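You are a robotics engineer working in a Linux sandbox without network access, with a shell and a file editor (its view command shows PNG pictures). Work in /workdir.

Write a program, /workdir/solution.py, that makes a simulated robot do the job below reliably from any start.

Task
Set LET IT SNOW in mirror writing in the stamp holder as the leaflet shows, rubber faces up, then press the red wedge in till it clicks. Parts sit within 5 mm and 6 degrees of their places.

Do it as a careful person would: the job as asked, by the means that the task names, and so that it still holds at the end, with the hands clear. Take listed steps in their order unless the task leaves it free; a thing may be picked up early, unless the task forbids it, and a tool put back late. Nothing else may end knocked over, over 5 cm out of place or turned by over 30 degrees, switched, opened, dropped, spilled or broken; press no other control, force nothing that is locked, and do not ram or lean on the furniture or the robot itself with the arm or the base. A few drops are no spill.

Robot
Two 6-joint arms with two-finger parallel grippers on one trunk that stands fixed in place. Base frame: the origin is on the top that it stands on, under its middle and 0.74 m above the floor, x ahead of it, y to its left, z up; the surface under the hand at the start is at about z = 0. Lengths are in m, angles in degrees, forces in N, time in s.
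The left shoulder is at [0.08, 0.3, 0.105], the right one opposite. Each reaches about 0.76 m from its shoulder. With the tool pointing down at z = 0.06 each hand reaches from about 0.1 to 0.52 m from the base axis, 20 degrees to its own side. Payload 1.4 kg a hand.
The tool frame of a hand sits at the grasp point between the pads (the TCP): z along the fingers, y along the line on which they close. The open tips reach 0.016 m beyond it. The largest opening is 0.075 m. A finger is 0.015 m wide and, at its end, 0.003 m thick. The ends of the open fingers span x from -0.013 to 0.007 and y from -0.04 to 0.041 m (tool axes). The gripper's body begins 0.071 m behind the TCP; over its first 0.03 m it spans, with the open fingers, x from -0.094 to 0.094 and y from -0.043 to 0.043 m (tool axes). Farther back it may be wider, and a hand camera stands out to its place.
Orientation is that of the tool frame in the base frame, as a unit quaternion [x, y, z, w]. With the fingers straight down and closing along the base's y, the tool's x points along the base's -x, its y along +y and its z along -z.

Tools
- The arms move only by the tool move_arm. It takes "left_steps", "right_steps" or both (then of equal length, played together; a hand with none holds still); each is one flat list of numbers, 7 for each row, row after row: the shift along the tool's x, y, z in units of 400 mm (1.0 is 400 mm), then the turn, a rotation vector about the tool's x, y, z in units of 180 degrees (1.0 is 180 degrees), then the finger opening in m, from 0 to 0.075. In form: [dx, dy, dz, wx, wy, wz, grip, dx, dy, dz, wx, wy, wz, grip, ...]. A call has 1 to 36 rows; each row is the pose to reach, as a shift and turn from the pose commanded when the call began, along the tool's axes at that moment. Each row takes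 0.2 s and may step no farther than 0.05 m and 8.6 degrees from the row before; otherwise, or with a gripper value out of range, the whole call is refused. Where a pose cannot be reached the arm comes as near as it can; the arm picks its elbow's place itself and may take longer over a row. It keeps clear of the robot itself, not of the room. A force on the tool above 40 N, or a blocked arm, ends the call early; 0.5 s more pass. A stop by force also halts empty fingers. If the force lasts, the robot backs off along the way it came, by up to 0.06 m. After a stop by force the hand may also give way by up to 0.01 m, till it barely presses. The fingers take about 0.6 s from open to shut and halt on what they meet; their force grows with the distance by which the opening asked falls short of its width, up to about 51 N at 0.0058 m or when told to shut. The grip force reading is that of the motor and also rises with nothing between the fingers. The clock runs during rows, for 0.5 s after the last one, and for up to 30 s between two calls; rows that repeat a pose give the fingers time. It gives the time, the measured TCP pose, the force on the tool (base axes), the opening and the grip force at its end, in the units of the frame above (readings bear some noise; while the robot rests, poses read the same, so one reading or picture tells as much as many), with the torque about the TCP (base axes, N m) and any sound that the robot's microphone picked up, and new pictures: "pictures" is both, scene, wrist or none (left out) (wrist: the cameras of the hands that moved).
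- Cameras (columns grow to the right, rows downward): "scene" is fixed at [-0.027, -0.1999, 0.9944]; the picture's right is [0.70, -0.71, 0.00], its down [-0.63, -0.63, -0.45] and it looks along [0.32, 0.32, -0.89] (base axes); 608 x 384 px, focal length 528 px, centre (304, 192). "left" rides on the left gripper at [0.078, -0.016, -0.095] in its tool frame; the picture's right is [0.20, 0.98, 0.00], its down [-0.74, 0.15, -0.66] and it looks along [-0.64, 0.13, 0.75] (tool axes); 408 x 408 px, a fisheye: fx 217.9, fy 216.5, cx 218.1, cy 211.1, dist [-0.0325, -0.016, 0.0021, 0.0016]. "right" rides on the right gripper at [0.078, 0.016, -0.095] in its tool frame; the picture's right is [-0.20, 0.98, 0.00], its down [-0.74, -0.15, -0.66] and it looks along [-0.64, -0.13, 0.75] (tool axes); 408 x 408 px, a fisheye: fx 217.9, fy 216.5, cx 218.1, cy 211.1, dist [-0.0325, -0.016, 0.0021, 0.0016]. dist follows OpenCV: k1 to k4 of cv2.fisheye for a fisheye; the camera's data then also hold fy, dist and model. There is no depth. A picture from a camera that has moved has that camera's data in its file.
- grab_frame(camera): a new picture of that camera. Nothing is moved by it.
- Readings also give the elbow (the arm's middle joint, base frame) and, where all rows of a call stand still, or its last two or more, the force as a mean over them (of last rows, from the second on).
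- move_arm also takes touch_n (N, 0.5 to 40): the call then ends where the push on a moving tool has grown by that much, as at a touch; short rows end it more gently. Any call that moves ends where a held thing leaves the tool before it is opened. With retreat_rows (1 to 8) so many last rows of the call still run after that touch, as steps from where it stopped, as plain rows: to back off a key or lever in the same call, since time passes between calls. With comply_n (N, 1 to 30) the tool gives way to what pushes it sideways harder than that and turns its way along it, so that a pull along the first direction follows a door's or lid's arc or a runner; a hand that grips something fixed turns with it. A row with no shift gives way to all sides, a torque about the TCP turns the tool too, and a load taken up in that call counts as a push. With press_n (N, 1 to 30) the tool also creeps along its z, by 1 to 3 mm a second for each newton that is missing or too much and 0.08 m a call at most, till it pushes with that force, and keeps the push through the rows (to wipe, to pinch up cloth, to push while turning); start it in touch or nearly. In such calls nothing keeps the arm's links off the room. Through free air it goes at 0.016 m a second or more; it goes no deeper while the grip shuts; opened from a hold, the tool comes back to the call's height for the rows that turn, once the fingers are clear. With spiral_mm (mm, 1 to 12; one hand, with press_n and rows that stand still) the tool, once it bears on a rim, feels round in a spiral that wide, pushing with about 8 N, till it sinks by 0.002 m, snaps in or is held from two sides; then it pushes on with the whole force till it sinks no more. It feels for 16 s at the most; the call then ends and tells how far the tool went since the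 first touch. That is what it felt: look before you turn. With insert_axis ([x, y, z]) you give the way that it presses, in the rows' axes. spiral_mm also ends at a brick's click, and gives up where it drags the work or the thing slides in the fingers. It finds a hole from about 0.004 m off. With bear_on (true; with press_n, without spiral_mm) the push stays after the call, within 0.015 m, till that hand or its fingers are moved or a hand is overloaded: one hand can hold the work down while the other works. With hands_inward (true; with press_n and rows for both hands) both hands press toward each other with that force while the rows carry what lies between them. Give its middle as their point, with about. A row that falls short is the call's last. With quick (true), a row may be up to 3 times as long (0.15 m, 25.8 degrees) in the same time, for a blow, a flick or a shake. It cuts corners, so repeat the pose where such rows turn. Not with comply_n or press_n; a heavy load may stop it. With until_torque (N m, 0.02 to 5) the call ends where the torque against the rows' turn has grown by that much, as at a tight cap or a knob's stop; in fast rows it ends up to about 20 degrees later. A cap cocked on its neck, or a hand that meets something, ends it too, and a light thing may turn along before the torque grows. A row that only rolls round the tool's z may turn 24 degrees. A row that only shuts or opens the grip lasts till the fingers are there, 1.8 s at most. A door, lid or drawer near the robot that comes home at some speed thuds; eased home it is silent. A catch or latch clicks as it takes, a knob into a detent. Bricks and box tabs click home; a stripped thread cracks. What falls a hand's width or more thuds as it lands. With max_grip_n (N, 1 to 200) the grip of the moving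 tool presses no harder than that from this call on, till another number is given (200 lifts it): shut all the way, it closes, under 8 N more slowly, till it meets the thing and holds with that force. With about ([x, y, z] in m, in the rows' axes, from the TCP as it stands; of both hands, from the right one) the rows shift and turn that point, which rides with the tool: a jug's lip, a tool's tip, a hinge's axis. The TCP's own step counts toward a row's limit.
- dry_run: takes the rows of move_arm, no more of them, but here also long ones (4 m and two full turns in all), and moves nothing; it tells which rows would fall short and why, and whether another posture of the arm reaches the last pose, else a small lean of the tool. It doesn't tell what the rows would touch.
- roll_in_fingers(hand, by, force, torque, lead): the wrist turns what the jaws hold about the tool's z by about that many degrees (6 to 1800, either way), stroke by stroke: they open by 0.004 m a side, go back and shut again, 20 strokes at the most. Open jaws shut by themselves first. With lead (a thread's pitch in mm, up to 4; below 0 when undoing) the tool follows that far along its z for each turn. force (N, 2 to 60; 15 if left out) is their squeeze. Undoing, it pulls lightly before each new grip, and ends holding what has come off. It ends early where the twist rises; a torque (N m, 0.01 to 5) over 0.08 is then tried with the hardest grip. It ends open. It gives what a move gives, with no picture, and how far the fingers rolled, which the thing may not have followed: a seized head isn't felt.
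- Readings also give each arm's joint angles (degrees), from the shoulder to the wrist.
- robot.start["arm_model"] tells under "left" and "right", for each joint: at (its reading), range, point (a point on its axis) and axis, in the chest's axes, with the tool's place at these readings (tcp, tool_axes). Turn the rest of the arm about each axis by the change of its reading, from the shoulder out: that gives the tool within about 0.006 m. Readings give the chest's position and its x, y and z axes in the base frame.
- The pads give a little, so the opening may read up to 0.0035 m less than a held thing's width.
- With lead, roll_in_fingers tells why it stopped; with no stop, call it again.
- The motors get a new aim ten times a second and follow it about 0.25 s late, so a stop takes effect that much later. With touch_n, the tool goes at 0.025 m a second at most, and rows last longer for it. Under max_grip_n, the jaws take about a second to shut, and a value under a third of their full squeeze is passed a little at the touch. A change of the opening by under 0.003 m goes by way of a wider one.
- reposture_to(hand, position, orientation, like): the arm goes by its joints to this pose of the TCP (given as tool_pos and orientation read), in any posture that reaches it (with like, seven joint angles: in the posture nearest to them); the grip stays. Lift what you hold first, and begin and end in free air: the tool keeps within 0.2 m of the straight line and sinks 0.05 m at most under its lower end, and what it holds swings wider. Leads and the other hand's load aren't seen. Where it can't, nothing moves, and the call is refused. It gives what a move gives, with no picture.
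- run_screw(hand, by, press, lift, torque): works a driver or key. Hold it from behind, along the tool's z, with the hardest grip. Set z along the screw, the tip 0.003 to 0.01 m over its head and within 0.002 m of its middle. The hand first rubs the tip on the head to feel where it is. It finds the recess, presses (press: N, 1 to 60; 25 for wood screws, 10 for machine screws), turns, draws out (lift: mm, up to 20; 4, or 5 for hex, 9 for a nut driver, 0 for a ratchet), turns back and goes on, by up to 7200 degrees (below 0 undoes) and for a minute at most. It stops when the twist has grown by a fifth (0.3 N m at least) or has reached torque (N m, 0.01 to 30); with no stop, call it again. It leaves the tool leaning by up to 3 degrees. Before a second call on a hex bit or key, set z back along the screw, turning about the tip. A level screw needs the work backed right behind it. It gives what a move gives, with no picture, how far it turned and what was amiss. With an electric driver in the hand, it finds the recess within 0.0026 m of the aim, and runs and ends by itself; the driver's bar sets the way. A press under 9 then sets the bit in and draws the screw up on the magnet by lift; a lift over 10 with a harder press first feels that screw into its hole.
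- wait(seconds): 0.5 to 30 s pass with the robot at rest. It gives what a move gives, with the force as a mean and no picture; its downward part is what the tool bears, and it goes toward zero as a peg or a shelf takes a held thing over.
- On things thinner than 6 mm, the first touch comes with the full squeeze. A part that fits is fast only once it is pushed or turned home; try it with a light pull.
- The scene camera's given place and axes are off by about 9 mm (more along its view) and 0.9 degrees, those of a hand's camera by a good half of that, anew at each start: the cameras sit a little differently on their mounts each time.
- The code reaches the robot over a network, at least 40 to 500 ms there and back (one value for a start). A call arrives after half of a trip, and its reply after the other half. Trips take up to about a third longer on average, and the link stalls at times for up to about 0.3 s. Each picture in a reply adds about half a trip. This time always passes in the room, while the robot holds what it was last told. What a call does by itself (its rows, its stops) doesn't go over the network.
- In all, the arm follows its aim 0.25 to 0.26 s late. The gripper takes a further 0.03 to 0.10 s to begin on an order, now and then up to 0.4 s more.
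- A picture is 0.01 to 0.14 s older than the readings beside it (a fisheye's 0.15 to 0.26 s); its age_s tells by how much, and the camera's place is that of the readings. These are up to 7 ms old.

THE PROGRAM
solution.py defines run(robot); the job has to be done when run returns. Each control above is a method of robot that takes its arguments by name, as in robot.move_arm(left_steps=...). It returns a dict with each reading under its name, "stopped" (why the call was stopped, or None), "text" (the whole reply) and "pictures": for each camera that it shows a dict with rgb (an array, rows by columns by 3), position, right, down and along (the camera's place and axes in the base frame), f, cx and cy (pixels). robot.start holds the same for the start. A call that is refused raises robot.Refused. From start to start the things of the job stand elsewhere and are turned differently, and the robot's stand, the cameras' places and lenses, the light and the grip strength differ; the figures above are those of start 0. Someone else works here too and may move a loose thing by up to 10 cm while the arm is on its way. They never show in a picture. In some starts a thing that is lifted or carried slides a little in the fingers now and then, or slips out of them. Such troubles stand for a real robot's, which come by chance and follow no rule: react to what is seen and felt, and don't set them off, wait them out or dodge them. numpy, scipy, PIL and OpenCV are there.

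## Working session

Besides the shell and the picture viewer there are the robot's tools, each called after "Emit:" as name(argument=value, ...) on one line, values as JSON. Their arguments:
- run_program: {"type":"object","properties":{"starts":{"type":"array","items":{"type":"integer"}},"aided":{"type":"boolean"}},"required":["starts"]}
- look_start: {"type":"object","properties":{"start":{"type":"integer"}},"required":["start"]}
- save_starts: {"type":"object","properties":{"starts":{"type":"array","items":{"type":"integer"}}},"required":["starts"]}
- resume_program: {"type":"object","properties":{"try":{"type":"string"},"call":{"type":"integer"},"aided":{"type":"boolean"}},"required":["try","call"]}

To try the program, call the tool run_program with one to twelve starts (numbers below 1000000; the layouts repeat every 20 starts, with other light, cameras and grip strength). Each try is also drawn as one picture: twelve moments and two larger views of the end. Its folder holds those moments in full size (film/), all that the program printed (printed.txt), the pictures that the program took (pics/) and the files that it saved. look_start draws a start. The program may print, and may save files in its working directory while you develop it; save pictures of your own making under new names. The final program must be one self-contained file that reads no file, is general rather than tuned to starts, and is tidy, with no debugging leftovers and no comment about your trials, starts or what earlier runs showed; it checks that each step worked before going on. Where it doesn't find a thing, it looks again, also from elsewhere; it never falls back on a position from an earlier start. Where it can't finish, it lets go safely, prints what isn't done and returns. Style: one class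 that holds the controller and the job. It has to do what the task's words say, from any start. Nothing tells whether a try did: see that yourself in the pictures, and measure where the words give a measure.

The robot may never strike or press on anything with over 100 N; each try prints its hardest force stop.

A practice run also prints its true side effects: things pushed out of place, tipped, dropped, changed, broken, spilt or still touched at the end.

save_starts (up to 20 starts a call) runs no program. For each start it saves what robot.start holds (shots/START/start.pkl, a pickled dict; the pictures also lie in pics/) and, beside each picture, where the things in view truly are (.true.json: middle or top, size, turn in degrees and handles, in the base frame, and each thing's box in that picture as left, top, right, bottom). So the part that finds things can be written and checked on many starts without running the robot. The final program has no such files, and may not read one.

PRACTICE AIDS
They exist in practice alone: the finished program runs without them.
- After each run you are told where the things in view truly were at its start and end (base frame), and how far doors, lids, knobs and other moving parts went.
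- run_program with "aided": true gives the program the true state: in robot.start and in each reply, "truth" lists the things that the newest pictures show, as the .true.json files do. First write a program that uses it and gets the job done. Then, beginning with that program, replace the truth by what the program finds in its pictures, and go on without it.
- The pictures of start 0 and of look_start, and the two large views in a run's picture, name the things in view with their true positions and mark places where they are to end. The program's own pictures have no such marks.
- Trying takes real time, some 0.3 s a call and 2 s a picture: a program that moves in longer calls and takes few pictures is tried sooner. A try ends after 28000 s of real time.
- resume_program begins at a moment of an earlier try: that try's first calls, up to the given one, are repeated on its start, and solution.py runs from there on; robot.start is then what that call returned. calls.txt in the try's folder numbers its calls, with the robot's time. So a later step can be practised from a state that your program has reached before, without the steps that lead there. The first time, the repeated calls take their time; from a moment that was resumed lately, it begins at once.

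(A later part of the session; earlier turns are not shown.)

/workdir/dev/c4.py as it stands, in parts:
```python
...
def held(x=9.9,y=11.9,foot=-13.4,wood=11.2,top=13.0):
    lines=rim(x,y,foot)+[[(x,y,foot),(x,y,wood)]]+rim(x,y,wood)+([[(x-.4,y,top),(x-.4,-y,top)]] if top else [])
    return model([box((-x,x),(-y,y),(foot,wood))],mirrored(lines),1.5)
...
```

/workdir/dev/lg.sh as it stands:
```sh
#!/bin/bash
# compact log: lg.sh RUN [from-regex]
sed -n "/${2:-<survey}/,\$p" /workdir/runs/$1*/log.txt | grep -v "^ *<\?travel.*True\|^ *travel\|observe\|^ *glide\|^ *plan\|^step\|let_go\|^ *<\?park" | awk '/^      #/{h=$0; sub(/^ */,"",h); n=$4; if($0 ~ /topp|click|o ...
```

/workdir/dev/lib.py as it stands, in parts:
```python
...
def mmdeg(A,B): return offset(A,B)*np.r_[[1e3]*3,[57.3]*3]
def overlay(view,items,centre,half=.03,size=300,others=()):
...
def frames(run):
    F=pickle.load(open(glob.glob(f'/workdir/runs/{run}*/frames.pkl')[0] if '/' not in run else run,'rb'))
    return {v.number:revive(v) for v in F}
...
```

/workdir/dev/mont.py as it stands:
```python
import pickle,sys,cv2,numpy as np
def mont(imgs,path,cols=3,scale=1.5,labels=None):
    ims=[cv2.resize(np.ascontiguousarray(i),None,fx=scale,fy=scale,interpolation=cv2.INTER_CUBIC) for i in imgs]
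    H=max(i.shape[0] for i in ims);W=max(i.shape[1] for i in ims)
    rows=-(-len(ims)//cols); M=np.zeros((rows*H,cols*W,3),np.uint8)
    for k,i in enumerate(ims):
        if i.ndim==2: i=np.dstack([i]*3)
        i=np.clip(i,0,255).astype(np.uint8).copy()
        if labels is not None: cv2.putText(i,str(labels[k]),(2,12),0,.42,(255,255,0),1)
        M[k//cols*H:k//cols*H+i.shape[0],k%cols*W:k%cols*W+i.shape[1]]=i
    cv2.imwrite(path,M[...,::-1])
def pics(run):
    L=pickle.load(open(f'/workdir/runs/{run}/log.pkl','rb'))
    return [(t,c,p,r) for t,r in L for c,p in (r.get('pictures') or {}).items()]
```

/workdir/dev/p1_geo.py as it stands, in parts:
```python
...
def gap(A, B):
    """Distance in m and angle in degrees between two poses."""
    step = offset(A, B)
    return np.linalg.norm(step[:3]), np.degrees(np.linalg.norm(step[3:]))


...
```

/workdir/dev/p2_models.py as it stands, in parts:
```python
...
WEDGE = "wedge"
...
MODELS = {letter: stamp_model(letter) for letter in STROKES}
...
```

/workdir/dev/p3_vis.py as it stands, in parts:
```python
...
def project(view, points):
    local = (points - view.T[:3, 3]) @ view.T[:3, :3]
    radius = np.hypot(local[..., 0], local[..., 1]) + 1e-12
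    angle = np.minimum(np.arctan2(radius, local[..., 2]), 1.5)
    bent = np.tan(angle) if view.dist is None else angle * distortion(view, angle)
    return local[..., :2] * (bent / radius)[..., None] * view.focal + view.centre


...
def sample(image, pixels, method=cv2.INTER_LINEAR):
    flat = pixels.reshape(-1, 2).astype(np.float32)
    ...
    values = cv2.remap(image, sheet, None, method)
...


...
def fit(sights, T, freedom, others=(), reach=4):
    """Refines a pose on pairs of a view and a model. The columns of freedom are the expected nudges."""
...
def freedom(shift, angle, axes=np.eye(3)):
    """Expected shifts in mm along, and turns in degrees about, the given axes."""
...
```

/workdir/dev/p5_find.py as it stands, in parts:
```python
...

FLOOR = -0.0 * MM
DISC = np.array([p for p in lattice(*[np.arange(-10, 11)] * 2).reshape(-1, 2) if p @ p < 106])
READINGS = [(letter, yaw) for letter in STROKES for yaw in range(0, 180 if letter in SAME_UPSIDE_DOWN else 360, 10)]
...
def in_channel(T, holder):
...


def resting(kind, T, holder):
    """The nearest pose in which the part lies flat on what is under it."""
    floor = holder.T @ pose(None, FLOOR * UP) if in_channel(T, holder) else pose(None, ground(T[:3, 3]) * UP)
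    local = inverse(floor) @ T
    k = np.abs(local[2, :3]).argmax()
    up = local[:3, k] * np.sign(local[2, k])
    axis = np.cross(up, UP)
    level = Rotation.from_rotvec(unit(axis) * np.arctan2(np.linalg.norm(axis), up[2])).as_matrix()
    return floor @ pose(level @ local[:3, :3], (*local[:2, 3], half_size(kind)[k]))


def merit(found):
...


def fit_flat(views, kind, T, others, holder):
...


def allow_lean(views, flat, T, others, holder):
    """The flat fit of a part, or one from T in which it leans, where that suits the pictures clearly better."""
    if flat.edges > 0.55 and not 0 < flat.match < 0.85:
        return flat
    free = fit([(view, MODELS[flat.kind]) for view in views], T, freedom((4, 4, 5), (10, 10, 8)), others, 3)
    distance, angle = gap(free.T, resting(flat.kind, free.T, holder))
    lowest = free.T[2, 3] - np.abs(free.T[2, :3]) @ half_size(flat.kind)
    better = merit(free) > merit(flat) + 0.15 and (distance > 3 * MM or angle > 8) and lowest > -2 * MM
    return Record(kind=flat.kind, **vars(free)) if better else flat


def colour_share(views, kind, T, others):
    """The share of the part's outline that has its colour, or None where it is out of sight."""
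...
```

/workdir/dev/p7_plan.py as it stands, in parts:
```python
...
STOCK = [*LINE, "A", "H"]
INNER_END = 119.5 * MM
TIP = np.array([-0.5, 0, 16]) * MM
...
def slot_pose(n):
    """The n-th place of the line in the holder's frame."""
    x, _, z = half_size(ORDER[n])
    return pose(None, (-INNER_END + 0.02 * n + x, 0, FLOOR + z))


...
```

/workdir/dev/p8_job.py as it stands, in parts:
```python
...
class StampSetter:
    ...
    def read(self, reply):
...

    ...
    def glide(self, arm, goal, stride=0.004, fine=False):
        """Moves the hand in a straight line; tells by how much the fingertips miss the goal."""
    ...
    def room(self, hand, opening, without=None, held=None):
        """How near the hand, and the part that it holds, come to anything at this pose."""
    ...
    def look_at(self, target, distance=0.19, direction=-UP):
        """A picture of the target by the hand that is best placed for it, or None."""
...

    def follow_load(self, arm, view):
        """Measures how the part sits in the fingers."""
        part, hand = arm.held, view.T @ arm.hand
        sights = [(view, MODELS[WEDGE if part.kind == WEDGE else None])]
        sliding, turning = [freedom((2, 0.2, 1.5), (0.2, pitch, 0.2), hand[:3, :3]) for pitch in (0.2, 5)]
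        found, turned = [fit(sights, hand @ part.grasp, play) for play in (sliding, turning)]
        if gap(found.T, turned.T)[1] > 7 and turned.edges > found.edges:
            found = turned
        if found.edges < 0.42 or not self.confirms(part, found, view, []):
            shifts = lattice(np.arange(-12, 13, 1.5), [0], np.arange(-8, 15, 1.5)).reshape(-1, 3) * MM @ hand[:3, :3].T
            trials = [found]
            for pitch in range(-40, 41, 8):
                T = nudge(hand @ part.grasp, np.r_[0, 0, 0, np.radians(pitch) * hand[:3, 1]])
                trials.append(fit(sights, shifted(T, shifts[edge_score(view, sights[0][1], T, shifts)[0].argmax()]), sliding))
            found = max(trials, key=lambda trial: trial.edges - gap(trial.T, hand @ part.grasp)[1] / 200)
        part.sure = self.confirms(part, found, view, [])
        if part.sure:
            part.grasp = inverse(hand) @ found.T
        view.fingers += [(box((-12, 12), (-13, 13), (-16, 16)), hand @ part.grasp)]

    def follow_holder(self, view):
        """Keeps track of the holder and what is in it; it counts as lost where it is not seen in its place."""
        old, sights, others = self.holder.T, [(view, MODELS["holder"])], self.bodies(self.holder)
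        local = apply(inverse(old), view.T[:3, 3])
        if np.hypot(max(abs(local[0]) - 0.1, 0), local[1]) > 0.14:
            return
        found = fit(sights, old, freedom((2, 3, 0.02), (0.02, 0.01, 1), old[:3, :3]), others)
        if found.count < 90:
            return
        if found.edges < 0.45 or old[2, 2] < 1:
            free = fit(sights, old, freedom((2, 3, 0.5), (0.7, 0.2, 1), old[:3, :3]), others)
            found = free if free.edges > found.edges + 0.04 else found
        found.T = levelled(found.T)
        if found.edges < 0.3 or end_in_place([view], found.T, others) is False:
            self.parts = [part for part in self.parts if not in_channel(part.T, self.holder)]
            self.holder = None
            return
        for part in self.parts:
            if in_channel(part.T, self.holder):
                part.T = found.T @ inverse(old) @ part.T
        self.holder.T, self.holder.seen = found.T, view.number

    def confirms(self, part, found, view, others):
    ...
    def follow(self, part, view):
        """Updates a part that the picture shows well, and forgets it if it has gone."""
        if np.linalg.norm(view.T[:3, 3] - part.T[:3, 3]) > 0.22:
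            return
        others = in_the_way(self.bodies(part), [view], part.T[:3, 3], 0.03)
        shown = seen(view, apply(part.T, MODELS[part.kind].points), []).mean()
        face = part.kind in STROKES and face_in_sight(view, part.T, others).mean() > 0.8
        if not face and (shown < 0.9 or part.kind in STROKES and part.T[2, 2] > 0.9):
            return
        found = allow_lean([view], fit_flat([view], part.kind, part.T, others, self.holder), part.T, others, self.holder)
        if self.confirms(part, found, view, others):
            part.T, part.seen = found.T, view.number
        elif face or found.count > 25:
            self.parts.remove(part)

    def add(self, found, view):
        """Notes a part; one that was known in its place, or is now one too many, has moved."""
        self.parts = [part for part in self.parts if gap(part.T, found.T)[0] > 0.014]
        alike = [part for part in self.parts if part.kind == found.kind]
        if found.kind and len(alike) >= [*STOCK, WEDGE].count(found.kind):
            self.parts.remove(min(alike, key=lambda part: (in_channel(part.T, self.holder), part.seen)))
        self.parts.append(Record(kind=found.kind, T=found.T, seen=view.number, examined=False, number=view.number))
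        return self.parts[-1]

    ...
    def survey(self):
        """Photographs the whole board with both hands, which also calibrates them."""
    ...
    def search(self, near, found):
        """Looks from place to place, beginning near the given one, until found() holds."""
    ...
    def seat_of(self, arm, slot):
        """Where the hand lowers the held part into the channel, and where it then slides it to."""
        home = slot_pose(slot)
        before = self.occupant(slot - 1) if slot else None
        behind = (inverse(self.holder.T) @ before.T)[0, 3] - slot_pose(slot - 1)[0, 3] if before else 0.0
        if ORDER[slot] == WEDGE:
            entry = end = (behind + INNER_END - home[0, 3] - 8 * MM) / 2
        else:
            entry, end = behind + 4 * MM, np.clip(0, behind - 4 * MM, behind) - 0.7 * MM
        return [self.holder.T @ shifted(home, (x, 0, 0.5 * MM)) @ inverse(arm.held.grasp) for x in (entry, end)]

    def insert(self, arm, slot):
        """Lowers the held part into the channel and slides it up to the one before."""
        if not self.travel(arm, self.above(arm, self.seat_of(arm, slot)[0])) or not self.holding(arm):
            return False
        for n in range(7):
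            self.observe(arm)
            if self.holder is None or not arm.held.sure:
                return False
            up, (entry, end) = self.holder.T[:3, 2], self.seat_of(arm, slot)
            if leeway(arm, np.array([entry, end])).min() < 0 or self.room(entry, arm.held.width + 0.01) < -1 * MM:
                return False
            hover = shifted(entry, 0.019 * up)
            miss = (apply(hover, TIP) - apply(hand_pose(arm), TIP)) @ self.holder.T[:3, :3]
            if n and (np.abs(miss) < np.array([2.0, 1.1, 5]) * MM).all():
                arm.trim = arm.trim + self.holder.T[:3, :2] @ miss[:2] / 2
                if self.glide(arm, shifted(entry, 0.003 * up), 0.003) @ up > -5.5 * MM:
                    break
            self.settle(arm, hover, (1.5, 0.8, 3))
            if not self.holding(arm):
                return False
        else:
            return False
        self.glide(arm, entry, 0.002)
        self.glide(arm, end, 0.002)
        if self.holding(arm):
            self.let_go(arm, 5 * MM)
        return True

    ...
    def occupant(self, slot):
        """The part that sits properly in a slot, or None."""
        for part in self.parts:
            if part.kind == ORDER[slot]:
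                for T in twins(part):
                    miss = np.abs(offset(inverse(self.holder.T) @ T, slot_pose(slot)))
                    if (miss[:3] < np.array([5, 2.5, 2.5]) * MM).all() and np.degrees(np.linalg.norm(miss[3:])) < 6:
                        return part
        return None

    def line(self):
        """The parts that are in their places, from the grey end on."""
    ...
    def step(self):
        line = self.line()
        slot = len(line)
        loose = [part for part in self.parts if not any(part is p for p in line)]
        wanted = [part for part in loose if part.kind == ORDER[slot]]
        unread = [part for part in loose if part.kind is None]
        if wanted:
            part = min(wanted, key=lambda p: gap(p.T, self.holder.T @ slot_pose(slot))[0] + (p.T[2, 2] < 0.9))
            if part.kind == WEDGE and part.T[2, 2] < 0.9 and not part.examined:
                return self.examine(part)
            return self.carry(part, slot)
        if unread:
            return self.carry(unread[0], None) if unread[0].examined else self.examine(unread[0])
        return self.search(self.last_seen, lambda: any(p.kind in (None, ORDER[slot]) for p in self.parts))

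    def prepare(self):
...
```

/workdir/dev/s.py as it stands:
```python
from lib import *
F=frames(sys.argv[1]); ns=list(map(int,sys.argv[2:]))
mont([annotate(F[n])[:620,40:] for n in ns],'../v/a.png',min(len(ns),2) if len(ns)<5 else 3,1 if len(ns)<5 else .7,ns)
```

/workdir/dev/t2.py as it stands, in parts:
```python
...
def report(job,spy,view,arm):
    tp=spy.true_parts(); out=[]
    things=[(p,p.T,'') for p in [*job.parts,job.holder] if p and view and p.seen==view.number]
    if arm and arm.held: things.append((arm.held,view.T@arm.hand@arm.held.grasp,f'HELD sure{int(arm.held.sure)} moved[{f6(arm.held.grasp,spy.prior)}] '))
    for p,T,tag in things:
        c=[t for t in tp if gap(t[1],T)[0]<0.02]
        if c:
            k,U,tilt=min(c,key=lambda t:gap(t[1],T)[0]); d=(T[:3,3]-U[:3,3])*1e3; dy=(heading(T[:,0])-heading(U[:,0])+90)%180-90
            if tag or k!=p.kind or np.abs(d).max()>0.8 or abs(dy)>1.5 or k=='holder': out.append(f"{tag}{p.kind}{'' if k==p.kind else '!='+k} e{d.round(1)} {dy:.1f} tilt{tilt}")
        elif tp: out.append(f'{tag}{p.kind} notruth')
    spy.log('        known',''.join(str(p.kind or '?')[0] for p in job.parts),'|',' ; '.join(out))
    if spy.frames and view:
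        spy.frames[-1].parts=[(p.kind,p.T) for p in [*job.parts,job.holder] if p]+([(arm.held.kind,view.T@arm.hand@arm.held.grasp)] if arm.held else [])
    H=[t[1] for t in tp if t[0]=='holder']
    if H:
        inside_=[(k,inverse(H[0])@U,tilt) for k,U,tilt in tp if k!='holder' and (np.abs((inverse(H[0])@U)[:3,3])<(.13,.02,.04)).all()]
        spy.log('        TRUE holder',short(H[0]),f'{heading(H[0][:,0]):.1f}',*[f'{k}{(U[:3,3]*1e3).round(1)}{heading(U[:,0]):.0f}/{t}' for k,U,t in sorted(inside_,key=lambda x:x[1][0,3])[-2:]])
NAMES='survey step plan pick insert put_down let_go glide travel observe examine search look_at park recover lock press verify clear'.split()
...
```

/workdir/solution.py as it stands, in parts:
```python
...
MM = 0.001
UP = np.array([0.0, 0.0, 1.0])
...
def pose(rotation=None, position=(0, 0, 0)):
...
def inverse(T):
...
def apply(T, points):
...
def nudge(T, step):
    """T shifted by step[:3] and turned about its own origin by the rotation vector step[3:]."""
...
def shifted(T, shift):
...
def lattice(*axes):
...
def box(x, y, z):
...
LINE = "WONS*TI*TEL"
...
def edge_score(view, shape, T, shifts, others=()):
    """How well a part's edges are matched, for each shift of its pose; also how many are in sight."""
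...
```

```bash
cd /workdir/dev; cat > c5.py <<'EOF'
from lib import *
F=frames(sys.argv[1]); ims=[]; ims2=[]
for n in map(int,sys.argv[2:]):
    v=F[n]; k,T=v.parts[-1]; hand=v.T@v.hand; v.fingers=v.fingers[:4]
    U=[t for t in v.truth if t[0]==k]; U=min(U,key=lambda t:gap(t[1],T)[0]); P=hand@v.prior
    sh=MODELS[WEDGE if k==WEDGE else None]
    r=fit([(v,sh)],P,freedom((2,.2,1.5),(.2,.2,.2),hand[:3,:3]))
    print(n,k,'prior err',mmdeg(P,U[1]),'fit err',mmdeg(r.T,U[1])[:3],round(r.edges,2),r.count,colour_share([v],k,r.T,[]))
    ims.append(overlay(v,[(sh,P)],T[:3,3],.026,300)); ims2.append(overlay(v,[(sh,r.T)],T[:3,3],.026,300))
mont(ims+ims2,'../v/a.png',len(ims),1,sys.argv[2:]*2)
EOF
python c5.py 018_start2 10 15 19 20 23
```

```text
10 W prior err [ 0.93 -0.21 -0.74  0.07  1.12  0.19] fit err [ 1.07 -0.22 -0.42] 0.63 49 0.8148148148148148
15 O prior err [-0.35  0.59 -0.56  0.4   0.41  0.42] fit err [0.66 0.64 0.14] 0.66 49 0.8148148148148148
19 N prior err [-0.33  0.11  1.19 -0.7  -0.2   0.16] fit err [-2.19  0.13  1.69] 0.48 51 0.7777777777777778
20 N prior err [-2.19  0.15  1.35 -0.19  0.18  0.03] fit err [-1.67  0.07  1.47] 0.44 51 0.8148148148148148
23 N prior err [ 0.28 -0.54 -0.7  -0.62 -0.43  0.16] fit err [ 0.02 -0.57 -0.51] 0.58 49 0.7037037037037037
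```

View /workdir/v/a.png

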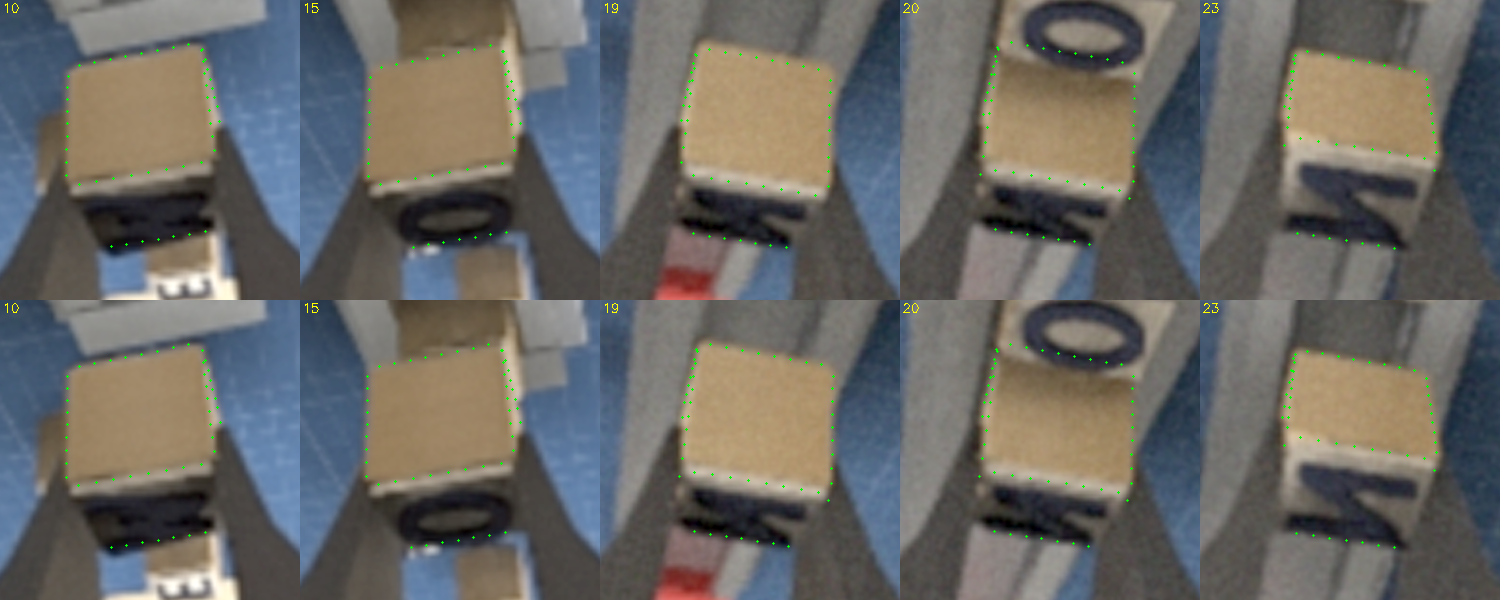

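```bash
cd /workdir/dev; python - <<'EOF'
s=open('p8_job.py').read()
a=s.index("    def follow_load("); b=s.index("    def follow_holder(")
s=s[:a]+'''    def follow_load(self, arm, view):
        """Checks how the part sits in the fingers, and notes it where it has slid or turned."""
        part, hand = arm.held, view.T @ arm.hand
        shape, expected = MODELS[WEDGE if part.kind == WEDGE else None], hand @ part.grasp
        sliding, turning = [freedom((x, 0.2, 2), (0.2, pitch, 0.2), hand[:3, :3]) for x, pitch in ((0.5, 0.2), (2, 5))]
        found, turned = [fit([(view, shape)], expected, play) for play in (sliding, turning)]
        if gap(found.T, turned.T)[1] > 8 and turned.edges > found.edges:
            found = turned
        if found.edges < 0.38:
            shifts = lattice(np.arange(-12, 13, 1.5), [0], np.arange(-8, 15, 1.5)).reshape(-1, 3) * MM @ hand[:3, :3].T
            trials = [found]
            for pitch in range(-40, 41, 8):
                T = nudge(expected, np.r_[0, 0, 0, np.radians(pitch) * hand[:3, 1]])
                trials.append(fit([(view, shape)], shifted(T, shifts[edge_score(view, shape, T, shifts)[0].argmax()]), sliding))
            found = max(trials, key=lambda trial: trial.edges - np.dot(gap(trial.T, expected), (10, 0.003)))
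        part.sure = found.edges > 0.28
        if part.sure and np.dot(gap(found.T, expected), (1 / MM, 0.2)) > 1.6:
            part.grasp = inverse(hand) @ found.T
        view.fingers += [(box((-12, 12), (-13, 13), (-16, 16)), hand @ part.grasp)]

'''+s[b:]
s=s.replace('''        self.glide(arm, end, 0.002)
''','''        way = -self.holder.T[:3, 0]
        for _ in range(3):
            short = self.glide(arm, end, 0.002) @ way
            if short < 1 * MM:
                break
            arm.trim = arm.trim + min(short, 3 * MM) * way
''')
s=s.replace("behind - 4 * MM, behind)","behind - 7 * MM, behind)")
s=s.replace("(miss[:3] < np.array([5, 2.5, 2.5]) * MM)","(miss[:3] < np.array([7 if slot < len(LINE) - 1 else 3.5, 2.5, 2.5]) * MM)")
open('p8_job.py','w').write(s)
s=open('p7_plan.py').read()
s=s.replace("INNER_END = 119.5","INNER_END = 120.0")
open('p7_plan.py','w').write(s)
EOF
cat > m1.py <<'EOF'
def dev_main(job,spy):
    job.prepare(); job.survey()
    for _ in range(20):
        job.step()
        if any(a.held for a in job.arms) or len(job.line())==11: break
    print(len(job.line()))
    job.look_at(apply(job.holder.T,np.array([.11,0,.012])),.15)
EOF
cat p[0-9]_*.py t2.py m1.py > ../solution.py
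```

```text
(no output)
```

Emit:
run_program(starts=[2], aided=true)

```text
start 2: the program ran to its end; ended at 340 s after 120 calls; force stops 0; side effects: none; picture: runs/019_start2/film.png
truly, at the start (base frame, m): stamp holder middle [0.31, 0.02, 0.021], turned -90.0 degrees; letter w stamp middle [0.437, -0.081, 0.024], turned -109.0 degrees; letter o stamp middle [0.484, -0.168, 0.024], turned -144.0 degrees; letter n stamp middle [0.44, -0.025, 0.024], turned -95.0 degrees; letter s stamp middle [0.254, 0.023, 0.024], turned 96.0 degrees; snowflake stamp middle [0.347, 0.21, 0.024], turned 99.0 degrees; letter t stamp middle [0.451, 0.148, 0.024], turned -32.0 degrees; letter i stamp middle [0.342, -0.289, 0.024], turned 22.0 degrees; snowflake stamp middle [0.509, 0.129, 0.024], turned -108.0 degrees; letter t stamp middle [0.46, -0.225, 0.024], turned 14.0 degrees; letter e stamp middle [0.33, 0.276, 0.024], turned 91.0 degrees; letter l stamp middle [0.493, -0.269, 0.024], turned 124.0 degrees; locking wedge middle [0.269, -0.238, 0.025], turned -86.0 degrees; letter h stamp middle [0.465, 0.23, 0.024], turned -90.0 degrees; letter a stamp middle [0.395, 0.02, 0.024], turned -90.0 degrees; blue project board middle [0.37, 0.02, 0.009], turned -90.0 degrees
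truly, at the end (base frame, m): stamp holder middle [0.31, 0.02, 0.021], turned -90.0 degrees; letter w stamp middle [0.31, 0.13, 0.036], turned -90.0 degrees; letter o stamp middle [0.31, 0.11, 0.036], turned -90.0 degrees; letter n stamp middle [0.31, 0.09, 0.036], turned -90.0 degrees; letter s stamp middle [0.31, 0.07, 0.036], turned 90.0 degrees; snowflake stamp middle [0.347, 0.21, 0.024], turned 99.0 degrees; letter t stamp middle [0.451, 0.148, 0.024], turned -32.0 degrees; letter i stamp middle [0.342, -0.289, 0.024], turned 22.0 degrees; snowflake stamp middle [0.509, 0.129, 0.024], turned -108.0 degrees; letter t stamp middle [0.46, -0.225, 0.024], turned 14.0 degrees; letter e stamp middle [0.33, 0.276, 0.024], turned 90.0 degrees; letter l stamp middle [0.493, -0.269, 0.024], turned 124.0 degrees; locking wedge middle [0.269, -0.238, 0.025], turned -86.0 degrees; blue project board middle [0.37, 0.02, 0.009], turned -90.0 degrees; letter a stamp middle [0.395, 0.02, 0.024], turned -90.0 degrees; greeting stamp leaflet middle [0.637, 0.02, 0.133], turned -90.0 degrees
1
t 339.6 calls 120 pics 26 cpu 166
```

```bash
cd /workdir/dev; ./lg.sh 019 | grep -v "^ view\|<pick True\|<insert True\|<step True" | sed 's/known [^|]*|//; s/TRUE holder//' | awk '!/holder e.[-0-9. ]*. [-0-9.]* tilt0$/ || /HELD/' | cut -c1-150 | head -130
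```

```text
<survey None 26.6s 
  
  [ -0. -60. 21.] 0.0
 <plan move(right c1.48 w24 slot0 to[-110. -60.]) 0.0s 
 pick W@[100.7 67. 24. ]/-19/up1.00 move(right c1.48 w24 slot0 to[-110. -60.])
  [ -0. -60. 21.] 0.0
 {0.1 -0.0 3.0} {-0.0 -0.5 0.2} {-0.2 0.1 1.5}
 insert right 0
  holder e[-0.2 0.3 0. ] -0.1 tilt0 ; HELD sure1 moved[0.0 0.0 0.0 0.0 0.0 0.0] W e[0.7 0.3 0.4] 0.4 tilt1
  [ -0. -60. 21.] 0.0
 {0.6 0.1 -2.9} {-0.5 1.3 -0.2} {0.1 -0.6 -1.9}
  holder e[-0.3 0.2 0. ] -0.0 tilt0 ; HELD sure1 moved[0.0 0.0 0.0 0.0 0.0 0.0] W e[ 0.1 -0.2 0.7] 0.6 tilt1
  [ -0. -60. 21.] 0.0 W[-105. 2. 31.]-1/1
 {0.5 -1.2 -2.9} {-0.1 0.6 -1.0}
  holder e[-0.4 0.2 0. ] -0.0 tilt0 ; HELD sure1 moved[0.0 0.0 0.0 0.0 0.0 0.0] W e[0.2 0.2 0.2] -0.1 tilt1
  [ -0. -60. 21.] 0.0 W[-107. 1. 33.]0/1
 {0.2 -0.1 -1.2} {0.2 0.0 0.1} {0.2 -0.3 3.4}
  [ -0. -60. 21.] 0.0 W[-109. 0. 15.]0/0
 <plan move(right c1.56 w24 slot1 to[-90. -60.]) 0.0s 
 pick O@[187.7 114. 24. ]/126/up1.00 move(right c1.56 w24 slot1 to[-90. -60.])
  
  [ -0. -60. 21.] 0.0 W[-109. 0. 15.]0/0
 {0.0 -0.9 0.8} {-0.3 0.3 2.7}
 insert right 1
  holder e[-0.2 0.3 0. ] -0.0 tilt0 ; HELD sure1 moved[1.6 -0.0 -1.4 0.0 -0.0 -0.0] O e[1.7 0.2 0.8] 0.4 tilt1
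  [ -0. -60. 21.] 0.0 W[-109. 0. 15.]0/0
 {1.2 0.8 -1.9}
  holder e[-0.3 0.2 0. ] -0.0 tilt0 ; HELD sure1 moved[0.0 0.0 0.0 0.0 0.0 0.0] O e[1.3 0.1 1.1] 0.7 tilt1
  [ -0. -60. 21.] 0.0 W[-109. 0. 15.]0/0 O[-86. 1. 31.]-1/1
 {0.5 -1.3 -2.3} {0.9 -0.6 -0.1} {1.2 -0.6 1.1} {0.9 -0.7 1.0}
  [ -0. -60. 21.] 0.0 W[-110. 0. 15.]0/0 O[-90. 0. 15.]0/0
 <plan move(left c1.37 w24 slot2 to[-71. -60.]) 0.0s 
 pick N@[44.8 70.5 24. ]/175/up1.00 move(left c1.37 w24 slot2 to[-71. -60.])
  [ -0. -60. 21.] 0.0 W[-110. 0. 15.]0/0 O[-90. 0. 15.]0/0
 {-1.0 -0.3 -3.1} {-0.3 -0.2 -3.0} {1.6 1.1 -0.0} {0.3 0.2 -0.9}
 insert left 2
  holder e[-0.2 -0.2 0. ] -0.1 tilt0 ; HELD sure1 moved[0.0 0.0 0.0 0.0 0.0 0.0] N e[-1.4 -0.5 -0.9] 0.4 tilt1
  [ -0. -60. 21.] 0.0 W[-110. 0. 15.]0/0 O[-90. 0. 15.]0/0
 {-0.4 1.2 1.3} {0.5 -0.9 -0.5} {0.5 -0.5 0.9}
  S e[-0.3 -0. 0. ] -2.1 tilt0 ; holder e[-0.3 -0.2 0. ] -0.1 tilt0 ; HELD sure1 moved[0.0 0.0 0.0 0.0 0.0 0.0] N e[-2.1 0.1 -1.1] 0.2 tilt1
  [ -0. -60. 21.] 0.0 O[-90. 0. 15.]0/0 N[-64. 0. 36.]0/1
 {0.1 -0.2 0.8} {0.0 -0.4 0.3} {3.2 0.4 -1.2} {1.6 0.4 -1.0} {0.1 0.6 -1.2}
  [ -0. -60. 21.] 0.0 O[-90. 0. 15.]0/0 N[-68. 0. 15.]0/0
 <plan move(left c1.08 w24 slot3 to[-50. -60.]) 0.0s 
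 pick S@[ -3.3 -116. 24. ]/4/up1.00 move(left c1.08 w24 slot3 to[-50. -60.])
  [ -0. -60. 21.] 0.0 O[-90. 0. 15.]0/0 N[-68. 0. 15.]0/0
 {1.1 1.0 1.6} {0.4 0.6 2.5}
 insert left 3
  O e[ 0.7 1. -4.3] 0.7 tilt0 ; holder e[-0.4 0.1 0. ] 0.0 tilt0 ; HELD sure1 moved[0.0 0.0 0.0 0.0 0.0 0.0] S e[ 0.2 0.3 -0.7] 0.6 tilt0
  [ -0. -60. 21.] 0.0 O[-90. 0. 15.]0/0 N[-68. 0. 15.]0/0
 {0.1 0.9 2.0} {0.5 0.3 0.8}
  W e[-0.1 0.2 -0. ] -2.0 tilt0 ; holder e[-0.4 -0.1 0. ] -0.1 tilt0 ; HELD sure1 moved[0.0 0.0 0.0 0.0 0.0 0.0] S e[-0.6 0.3 -0.9] 0.1 tilt0
  [ -0. -60. 21.] 0.0 N[-68. 0. 15.]0/0 S[-42. 0. 36.]180/0
 {-0.1 -0.0 1.2} {0.5 0.0 1.7} {3.4 -0.1 -1.3} {1.2 0.8 -1.1} {-0.2 0.5 -1.0}
  [ -0. -60. 21.] 0.0 N[-70. 0. 15.]0/0 S[-50. 0. 15.]180/0
 <plan None 8.0s 
<step False 8.0s 
 <plan None 8.0s 
<step False 8.0s 
 <plan None 7.1s 
<step False 7.1s 
 <plan None 7.9s 
<step False 7.9s 
 <plan None 8.3s 
<step False 8.3s 
 <plan None 8.3s 
<step False 8.3s 
 <plan None 7.7s 
<step False 7.7s 
 <plan None 7.8s 
<step False 7.8s 
 <plan None 8.0s 
<step False 8.0s 
 <plan None 7.6s 
<step False 7.6s 
 <plan None 7.6s 
<step False 7.6s 
 <plan None 7.4s 
<step False 7.4s 
 <plan None 7.7s 
<step False 7.7s 
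 <plan None 8.1s 
<step False 8.1s 
 <plan None 7.7s 
<step False 7.7s 
 <plan None 7.8s 
<step False 7.8s 
look_at [110. -60.2 33. ] 0.15
  [ -0. -60. 21.] 0.0 N[-70. 0. 15.]0/0 S[-50. 0. 15.]180/0
<look_at view26 0.3s 
```

```bash
cd /workdir/dev; python - <<'EOF'
s=open('p5_find.py').read()
s=s.replace('''    better = merit(free) > merit(flat) + 0.15 and (distance > 3 * MM or angle > 8) and lowest > -2 * MM
''','''    floor = apply(inverse(holder.T), free.T[:3, 3])[2] - free.T[2, 3] if in_channel(free.T, holder) else 0
    better = merit(free) > merit(flat) + 0.15 and (distance > 3 * MM or angle > 8) and lowest + floor > -1.5 * MM
''')
s=s.replace("FLOOR = -0.0 * MM\n","")
s=s.replace("holder.T @ pose(None, FLOOR * UP) if","holder.T if")
open('p5_find.py','w').write(s)
s=open('p7_plan.py').read()
s=s.replace("FLOOR + z","z")
open('p7_plan.py','w').write(s)
s=open('p8_job.py').read()
s=s.replace('''        found = allow_lean([view], fit_flat([view], part.kind, part.T, others, self.holder), part.T, others, self.holder)
''','''        found = fit_flat([view], part.kind, part.T, others, self.holder)
        if not (part.seated and self.confirms(part, found, view, others)):
            found = allow_lean([view], found, part.T, others, self.holder)
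''')
s=s.replace("seen=view.number, examined=False, number=view.number))","seen=view.number, examined=False, seated=False))")
s=s.replace("self.room(entry, arm.held.width + 0.01) < -1 * MM","self.room(entry, arm.held.width + 0.01, held=arm.held) < -1 * MM")
s=s.replace("        line = self.line()\n        slot = len(line)\n","        line = self.line()\n        slot = len(line)\n        for part in self.parts:\n            part.seated = any(part is p for p in line)\n")
open('p8_job.py','w').write(s)
EOF
sed -i 's/range(20)/range(14)/' m1.py; cat p[0-9]_*.py t2.py m1.py > ../solution.py
```

```text
(no output)
```

Emit:
run_program(starts=[2], aided=true)

```text
start 2: the program ran to its end; ended at 706 s after 286 calls; force stops 0; side effects: none; picture: runs/020_start2/film.png
truly, at the start (base frame, m): stamp holder middle [0.31, 0.02, 0.021], turned -90.0 degrees; letter w stamp middle [0.437, -0.081, 0.024], turned -109.0 degrees; letter o stamp middle [0.484, -0.168, 0.024], turned -144.0 degrees; letter n stamp middle [0.44, -0.025, 0.024], turned -95.0 degrees; letter s stamp middle [0.254, 0.023, 0.024], turned 96.0 degrees; snowflake stamp middle [0.347, 0.21, 0.024], turned 99.0 degrees; letter t stamp middle [0.451, 0.148, 0.024], turned -32.0 degrees; letter i stamp middle [0.342, -0.289, 0.024], turned 22.0 degrees; snowflake stamp middle [0.509, 0.129, 0.024], turned -108.0 degrees; letter t stamp middle [0.46, -0.225, 0.024], turned 14.0 degrees; letter e stamp middle [0.33, 0.276, 0.024], turned 91.0 degrees; letter l stamp middle [0.493, -0.269, 0.024], turned 124.0 degrees; locking wedge middle [0.269, -0.238, 0.025], turned -86.0 degrees; letter h stamp middle [0.465, 0.23, 0.024], turned -90.0 degrees; letter a stamp middle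 [0.395, 0.02, 0.024], turned -90.0 degrees; blue project board middle [0.37, 0.02, 0.009], turned -90.0 degrees
truly, at the end (base frame, m): stamp holder middle [0.31, 0.02, 0.021], turned -90.0 degrees; letter w stamp middle [0.31, 0.13, 0.036], turned -90.0 degrees; letter o stamp middle [0.31, 0.11, 0.036], turned -90.0 degrees; letter n stamp middle [0.31, 0.09, 0.036], turned -90.0 degrees; letter s stamp middle [0.31, 0.07, 0.036], turned 90.0 degrees; snowflake stamp middle [0.31, 0.05, 0.036], turned 90.0 degrees; letter t stamp middle [0.31, 0.03, 0.036], turned -90.0 degrees; letter i stamp middle [0.31, 0.01, 0.036], turned 90.0 degrees; snowflake stamp middle [0.31, -0.01, 0.036], turned 90.0 degrees; letter t stamp middle [0.31, -0.03, 0.036], turned -90.0 degrees; letter e stamp middle [0.31, -0.05, 0.036], turned -90.0 degrees; letter l stamp middle [0.31, -0.07, 0.036], turned -90.0 degrees; letter a stamp middle [0.395, 0.02, 0.024], turned -90.0 degrees; blue project board middle [0.37, 0.02, 0.009], turned -90.0 degrees; letter h stamp middle [0.465, 0.23, 0.024], turned -90.0 degrees; greeting stamp leaflet middle [0.637, 0.02, 0.133], turned -90.0 degrees
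11
t 705.1 calls 286 pics 60 cpu 49
```

```bash
cd /workdir/dev; cat > lg2.sh <<'EOF'
#!/bin/bash
W=400 /workdir/dev/lg.sh "$1" "${2:-<survey}" | python3 -c "
import sys,re
last=''
for l in sys.stdin:
    l=l.rstrip()
    if re.match(r' ?(view|<pick True|<insert True|<step True|<put_down True)',l) and 'located0' not in l: continue
    if 'TRUE holder' in l:
        t=l.replace('TRUE holder','T')
        if prev.startswith(' known') and 'HELD' in prev: continue
        if t==last: continue
        last=l=t
    prev=l
    if l.startswith(' known'):
        items=[x.strip() for x in l.split('|')[1].split(';')]
        keep=[]
        for x in items:
            m=re.search(r'e\[(.*)\] (\S+)',x)
            if not x: continue
            if m:
                e=max(abs(float(v)) for v in m.group(1).split())
                if e<1.6 and abs(float(m.group(2)))<3.5 and '!=' not in x and 'sure0' not in x and ('moved' not in x or 'moved[0.0 0.0 0.0' in x): continue
            keep.append(x)
        if not keep: continue
        l=' '+l.split('|')[0].split()[1]+' '+' ; '.join(keep)
    print(l[:170])
"
EOF
chmod +x lg2.sh; ./lg2.sh 020 | head -120
```

```text
<survey None 24.8s
 T [ -0. -60. 21.] 0.0
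 <plan move(right c1.48 w24 slot0 to[-110. -60.]) 0.0s
 pick W@[100.7 67.1 24. ]/-18/up1.00 move(right c1.48 w24 slot0 to[-110. -60.])
 {0.7 0.3 1.5} {0.7 0.1 3.0}
 insert right 0
 {-0.1 0.7 1.6}
 {1.8 0.1 -3.4} {-1.1 1.3 -0.6} {-0.3 -1.1 -1.2} {-0.4 0.5 0.4}
 {0.1 0.2 -0.8} {-0.2 0.1 0.1} {0.7 -0.0 2.7}
 T [ -0. -60. 21.] 0.0 W[-109. 0. 15.]0/0
 <plan move(right c1.56 w24 slot1 to[-91. -60.]) 0.0s
 pick O@[187.8 114. 24. ]/126/up1.00 move(right c1.56 w24 slot1 to[-91. -60.])
 {0.1 -0.3 1.2} {-0.1 0.4 2.1}
 insert right 1
 {1.1 -0.2 -2.1}
 {1.3 0.6 -1.4} {1.9 0.1 -0.8} {-0.1 -0.3 0.9}
 T [ -0. -60. 21.] 0.0 W[-110. 0. 15.]0/0 O[-90. 0. 15.]0/0
 <plan move(left c1.37 w24 slot2 to[-70. -60.]) 0.0s
 pick N@[44.9 70.5 24. ]/-5/up1.00 move(left c1.37 w24 slot2 to[-70. -60.])
 {-0.9 0.1 -3.4} {1.1 -0.4 -2.1} {-0.4 -0.0 -1.6} {-0.6 -0.2 -2.2}
 insert left 2
 {-0.7 -0.0 1.3}
 {-0.6 0.4 1.1} {-0.5 0.6 0.9} {2.8 0.8 -0.9} {0.5 0.4 -0.9}
 T [ -0. -60. 21.] 0.0 O[-90. 0. 15.]0/0 N[-70. 0. 15.]0/0
 <plan move(left c1.08 w24 slot3 to[-50. -60.]) 0.0s
 pick S@[ -3.2 -116.2 24. ]/4/up1.00 move(left c1.08 w24 slot3 to[-50. -60.])
 {0.2 0.5 1.9} {0.1 0.9 2.6}
 insert left 3
 {0.2 0.6 2.2}
 {-0.3 0.2 2.9} {-0.3 -0.1 1.8} {3.0 0.3 -0.9} {-0.1 0.4 -0.8}
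 T [ -0. -60. 21.] 0.0 N[-70. 0. 15.]0/0 S[-50. 0. 15.]180/0
 <plan move(left c1.17 w24 slot4 to[-30. -60.]) 0.0s
 pick *@[-190.1 -22.9 24. ]/9/up1.00 move(left c1.17 w24 slot4 to[-30. -60.])
 {0.2 1.0 2.1} {-0.5 -0.1 0.1} {-0.1 0.5 -0.1}
 insert left 4
 {1.1 0.6 2.9}
 {0.1 0.1 2.9} {0.1 0.3 2.1} {2.4 0.2 -0.6} {0.4 -0.0 -0.6}
 T [ -0. -60. 21.] 0.0 S[-50. 0. 15.]180/0 *[-30. 0. 15.]-179/0
 <plan move(left c1.23 w24 slot5 to[-10. -60.]) 0.0s
 pick T@[-128.4 81.4 24. ]/59/up1.00 move(left c1.23 w24 slot5 to[-10. -60.])
 {0.5 0.6 3.5} {-0.2 -0.3 -1.5} {-0.2 -0.4 1.1}
 insert left 5
 {0.4 0.2 2.3}
 {0.6 0.1 2.7} {0.6 0.5 1.8} {2.8 0.4 -0.5} {0.8 0.7 -0.7}
 T [ -0. -60. 21.] 0.0 *[-30. 0. 15.]180/0 T[-10. 0. 15.]0/0
 <plan move(right c1.51 w24 slot6 to[ 10. -60.]) 0.0s
 pick I@[308.7 -27.8 24. ]/112/up1.00 move(right c1.51 w24 slot6 to[ 10. -60.])
 {0.4 -0.2 0.7} {0.0 1.0 1.6}
 insert right 6
 {-0.8 0.2 2.0}
 {0.2 -0.5 2.4} {0.3 -0.2 2.8} {1.2 -0.4 -0.1} {-0.6 0.0 -0.1}
 T [ -0. -60. 21.] 0.0 T[-10. 0. 15.]0/0 I[10. 0. 15.]180/0
 <plan move(left c3.20 w20 slotNone to[-100. 100.]) 0.6s
 pick *@[-109.1 139. 24. ]/162/up1.00 move(left c3.20 w20 slotNone to[-100. 100.])
 {0.1 -0.5 1.5} {-0.0 -0.5 1.5}
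 put_down left [-100. 100. 24.] 0.006
 {-1.6 0.3 1.8} {-1.5 0.2 1.4}
 <plan move(left c1.25 w24 slot7 to[ 30. -60.]) 0.0s
 pick *@[-101.3 100. 24. ]/91/up1.00 move(left c1.25 w24 slot7 to[ 30. -60.])
 {-0.9 -0.6 -1.4} {-0.7 0.3 1.5}
 insert left 7
 EHATwWLONS*TI HELD sure1 moved[1.8 -0.1 -1.1 0.0 -0.0 -0.0] * e[-1.8 0.4 1.5] -0.0 tilt1
 {0.8 0.5 1.4}
 EHATwWLONS*TI HELD sure1 moved[0.0 0.0 0.0 0.0 0.0 0.0] * e[-1.7 -0.3 1.7] 0.0 tilt1
 {0.1 0.2 3.1} {-0.1 0.6 2.7} {3.0 0.2 0.3} {2.1 0.7 0.2} {0.6 1.1 0.3}
 T [ -0. -60. 21.] 0.0 I[10. 0. 15.]180/0 *[33. 0. 15.]180/0
 <plan move(right c2.73 w24 slotNone to[180. 40.]) 0.2s
 pick T@[244.9 90.1 24. ]/104/up1.00 move(right c2.73 w24 slotNone to[180. 40.])
 {0.4 0.1 -0.5} {0.1 0.3 1.1}
 put_down right [180. 40. 24.] 0.006
 {0.3 0.1 1.3} {0.3 0.7 1.7}
 <plan move(right c1.37 w24 slot8 to[ 50. -60.]) 0.0s
 pick T@[177.2 41.4 24. ]/-152/up1.00 move(right c1.37 w24 slot8 to[ 50. -60.])
 {-0.4 0.8 1.9} {-0.2 0.5 2.1}
 insert right 8
 {0.1 -0.2 2.0}
 EHAwWLONS*TI* HELD sure1 moved[0.1 0.0 -1.7 -0.0 -0.0 0.0] T e[-0.2 0.1 2. ] 0.8 tilt0
 {-0.5 -0.4 2.1} {-0.1 0.3 2.3} {1.1 -0.1 1.3} {0.8 -0.3 1.3}
 T [ -0. -60. 21.] 0.0 *[30. 0. 15.]180/0 T[50. 0. 15.]0/0
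 <plan move(left c1.37 w24 slot9 to[ 70. -60.]) 0.0s
 pick E@[-255.9 -39.8 24. ]/-178/up1.00 move(left c1.37 w24 slot9 to[ 70. -60.])
 {0.4 0.9 1.0} {0.4 0.7 0.3}
 insert left 9
 {0.7 -0.1 0.8}
 {0.2 0.2 -0.6} {0.1 0.5 0.4} {4.1 0.5 -0.2} {2.4 0.9 -0.1} {0.2 1.3 0.1}
 T [ -0. -60. 21.] 0.0 T[50. 0. 15.]0/0 E[71. 0. 15.]0/0
 <plan move(right c1.48 w24 slot10 to[ 90. -60.]) 0.0s
 pick L@[289. 123.2 24. ]/-145/up1.00 move(right c1.48 w24 slot10 to[ 90. -60.])
 {-0.1 0.7 1.4} {0.3 0.5 2.1}
 insert right 10
 {-0.1 0.2 1.6}
 {0.1 0.1 1.5} {1.0 0.0 1.5} {1.8 0.1 -0.7} {-0.1 -0.2 -0.4}
 T [ -0. -60. 21.] 0.0 E[70. 0. 15.]0/0 L[90. 0. 15.]0/0
look_at [109.9 -59.8 33. ] 0.15
<look_at view60 0.4s
```

```bash
cd /workdir/dev; cat > c6.py <<'EOF'
from lib import *
F=frames('020_start2'); v=F[60]; H=[T for k,T in v.parts if k=='holder'][0]
a=overlay(v,[(MODELS['holder'],H)],apply(H,np.array([.11,0,.012])),.035,600)
g=lattice(np.arange(-30,30,.1),np.arange(85,145,.1),[12])[:,:,0][...,[1,0,2]]*MM
b=sample(v.rgb,project(v,apply(H,g)),cv2.INTER_CUBIC).copy()
for x in (100,110,120,130): cv2.line(b,((x-85)*10,0),((x-85)*10,60),(0,255,0),1)
print(apply(inverse(H),v.T[:3,3]))
mont([a,b],'../v/a.png',2,1)
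EOF
python c6.py; tail -3 ../runs/020_start2/calls.txt; python -c "
import json,glob
d=json.load(open(glob.glob('/workdir/shots/2/pics/*scene*.true.json')[0]))
for t in (d if isinstance(d,list) else d.get('things',d)): 
    if 'wedge' in t['name'] or 'holder' in t['name']: print(t)"
```

```text
[ 0.11 -0.01  0.16]
284 700.7 s move_arm
285 703.5 s move_arm
286 705.1 s move_arm
{'name': 'stamp holder', 'centre': [0.31, 0.02, 0.021], 'size': [0.27, 0.058, 0.024], 'yaw': -90.0, 'tilt': 0, 'foot_top_z': [0.009, 0.033], 'box': [226, 199, 372, 232]}
{'name': 'locking wedge', 'centre': [0.269, -0.238, 0.025], 'size': [0.016, 0.024, 0.032], 'yaw': -86.0, 'tilt': 0, 'foot_top_z': [0.009, 0.041], 'box': [433, 225, 446, 242]}
```

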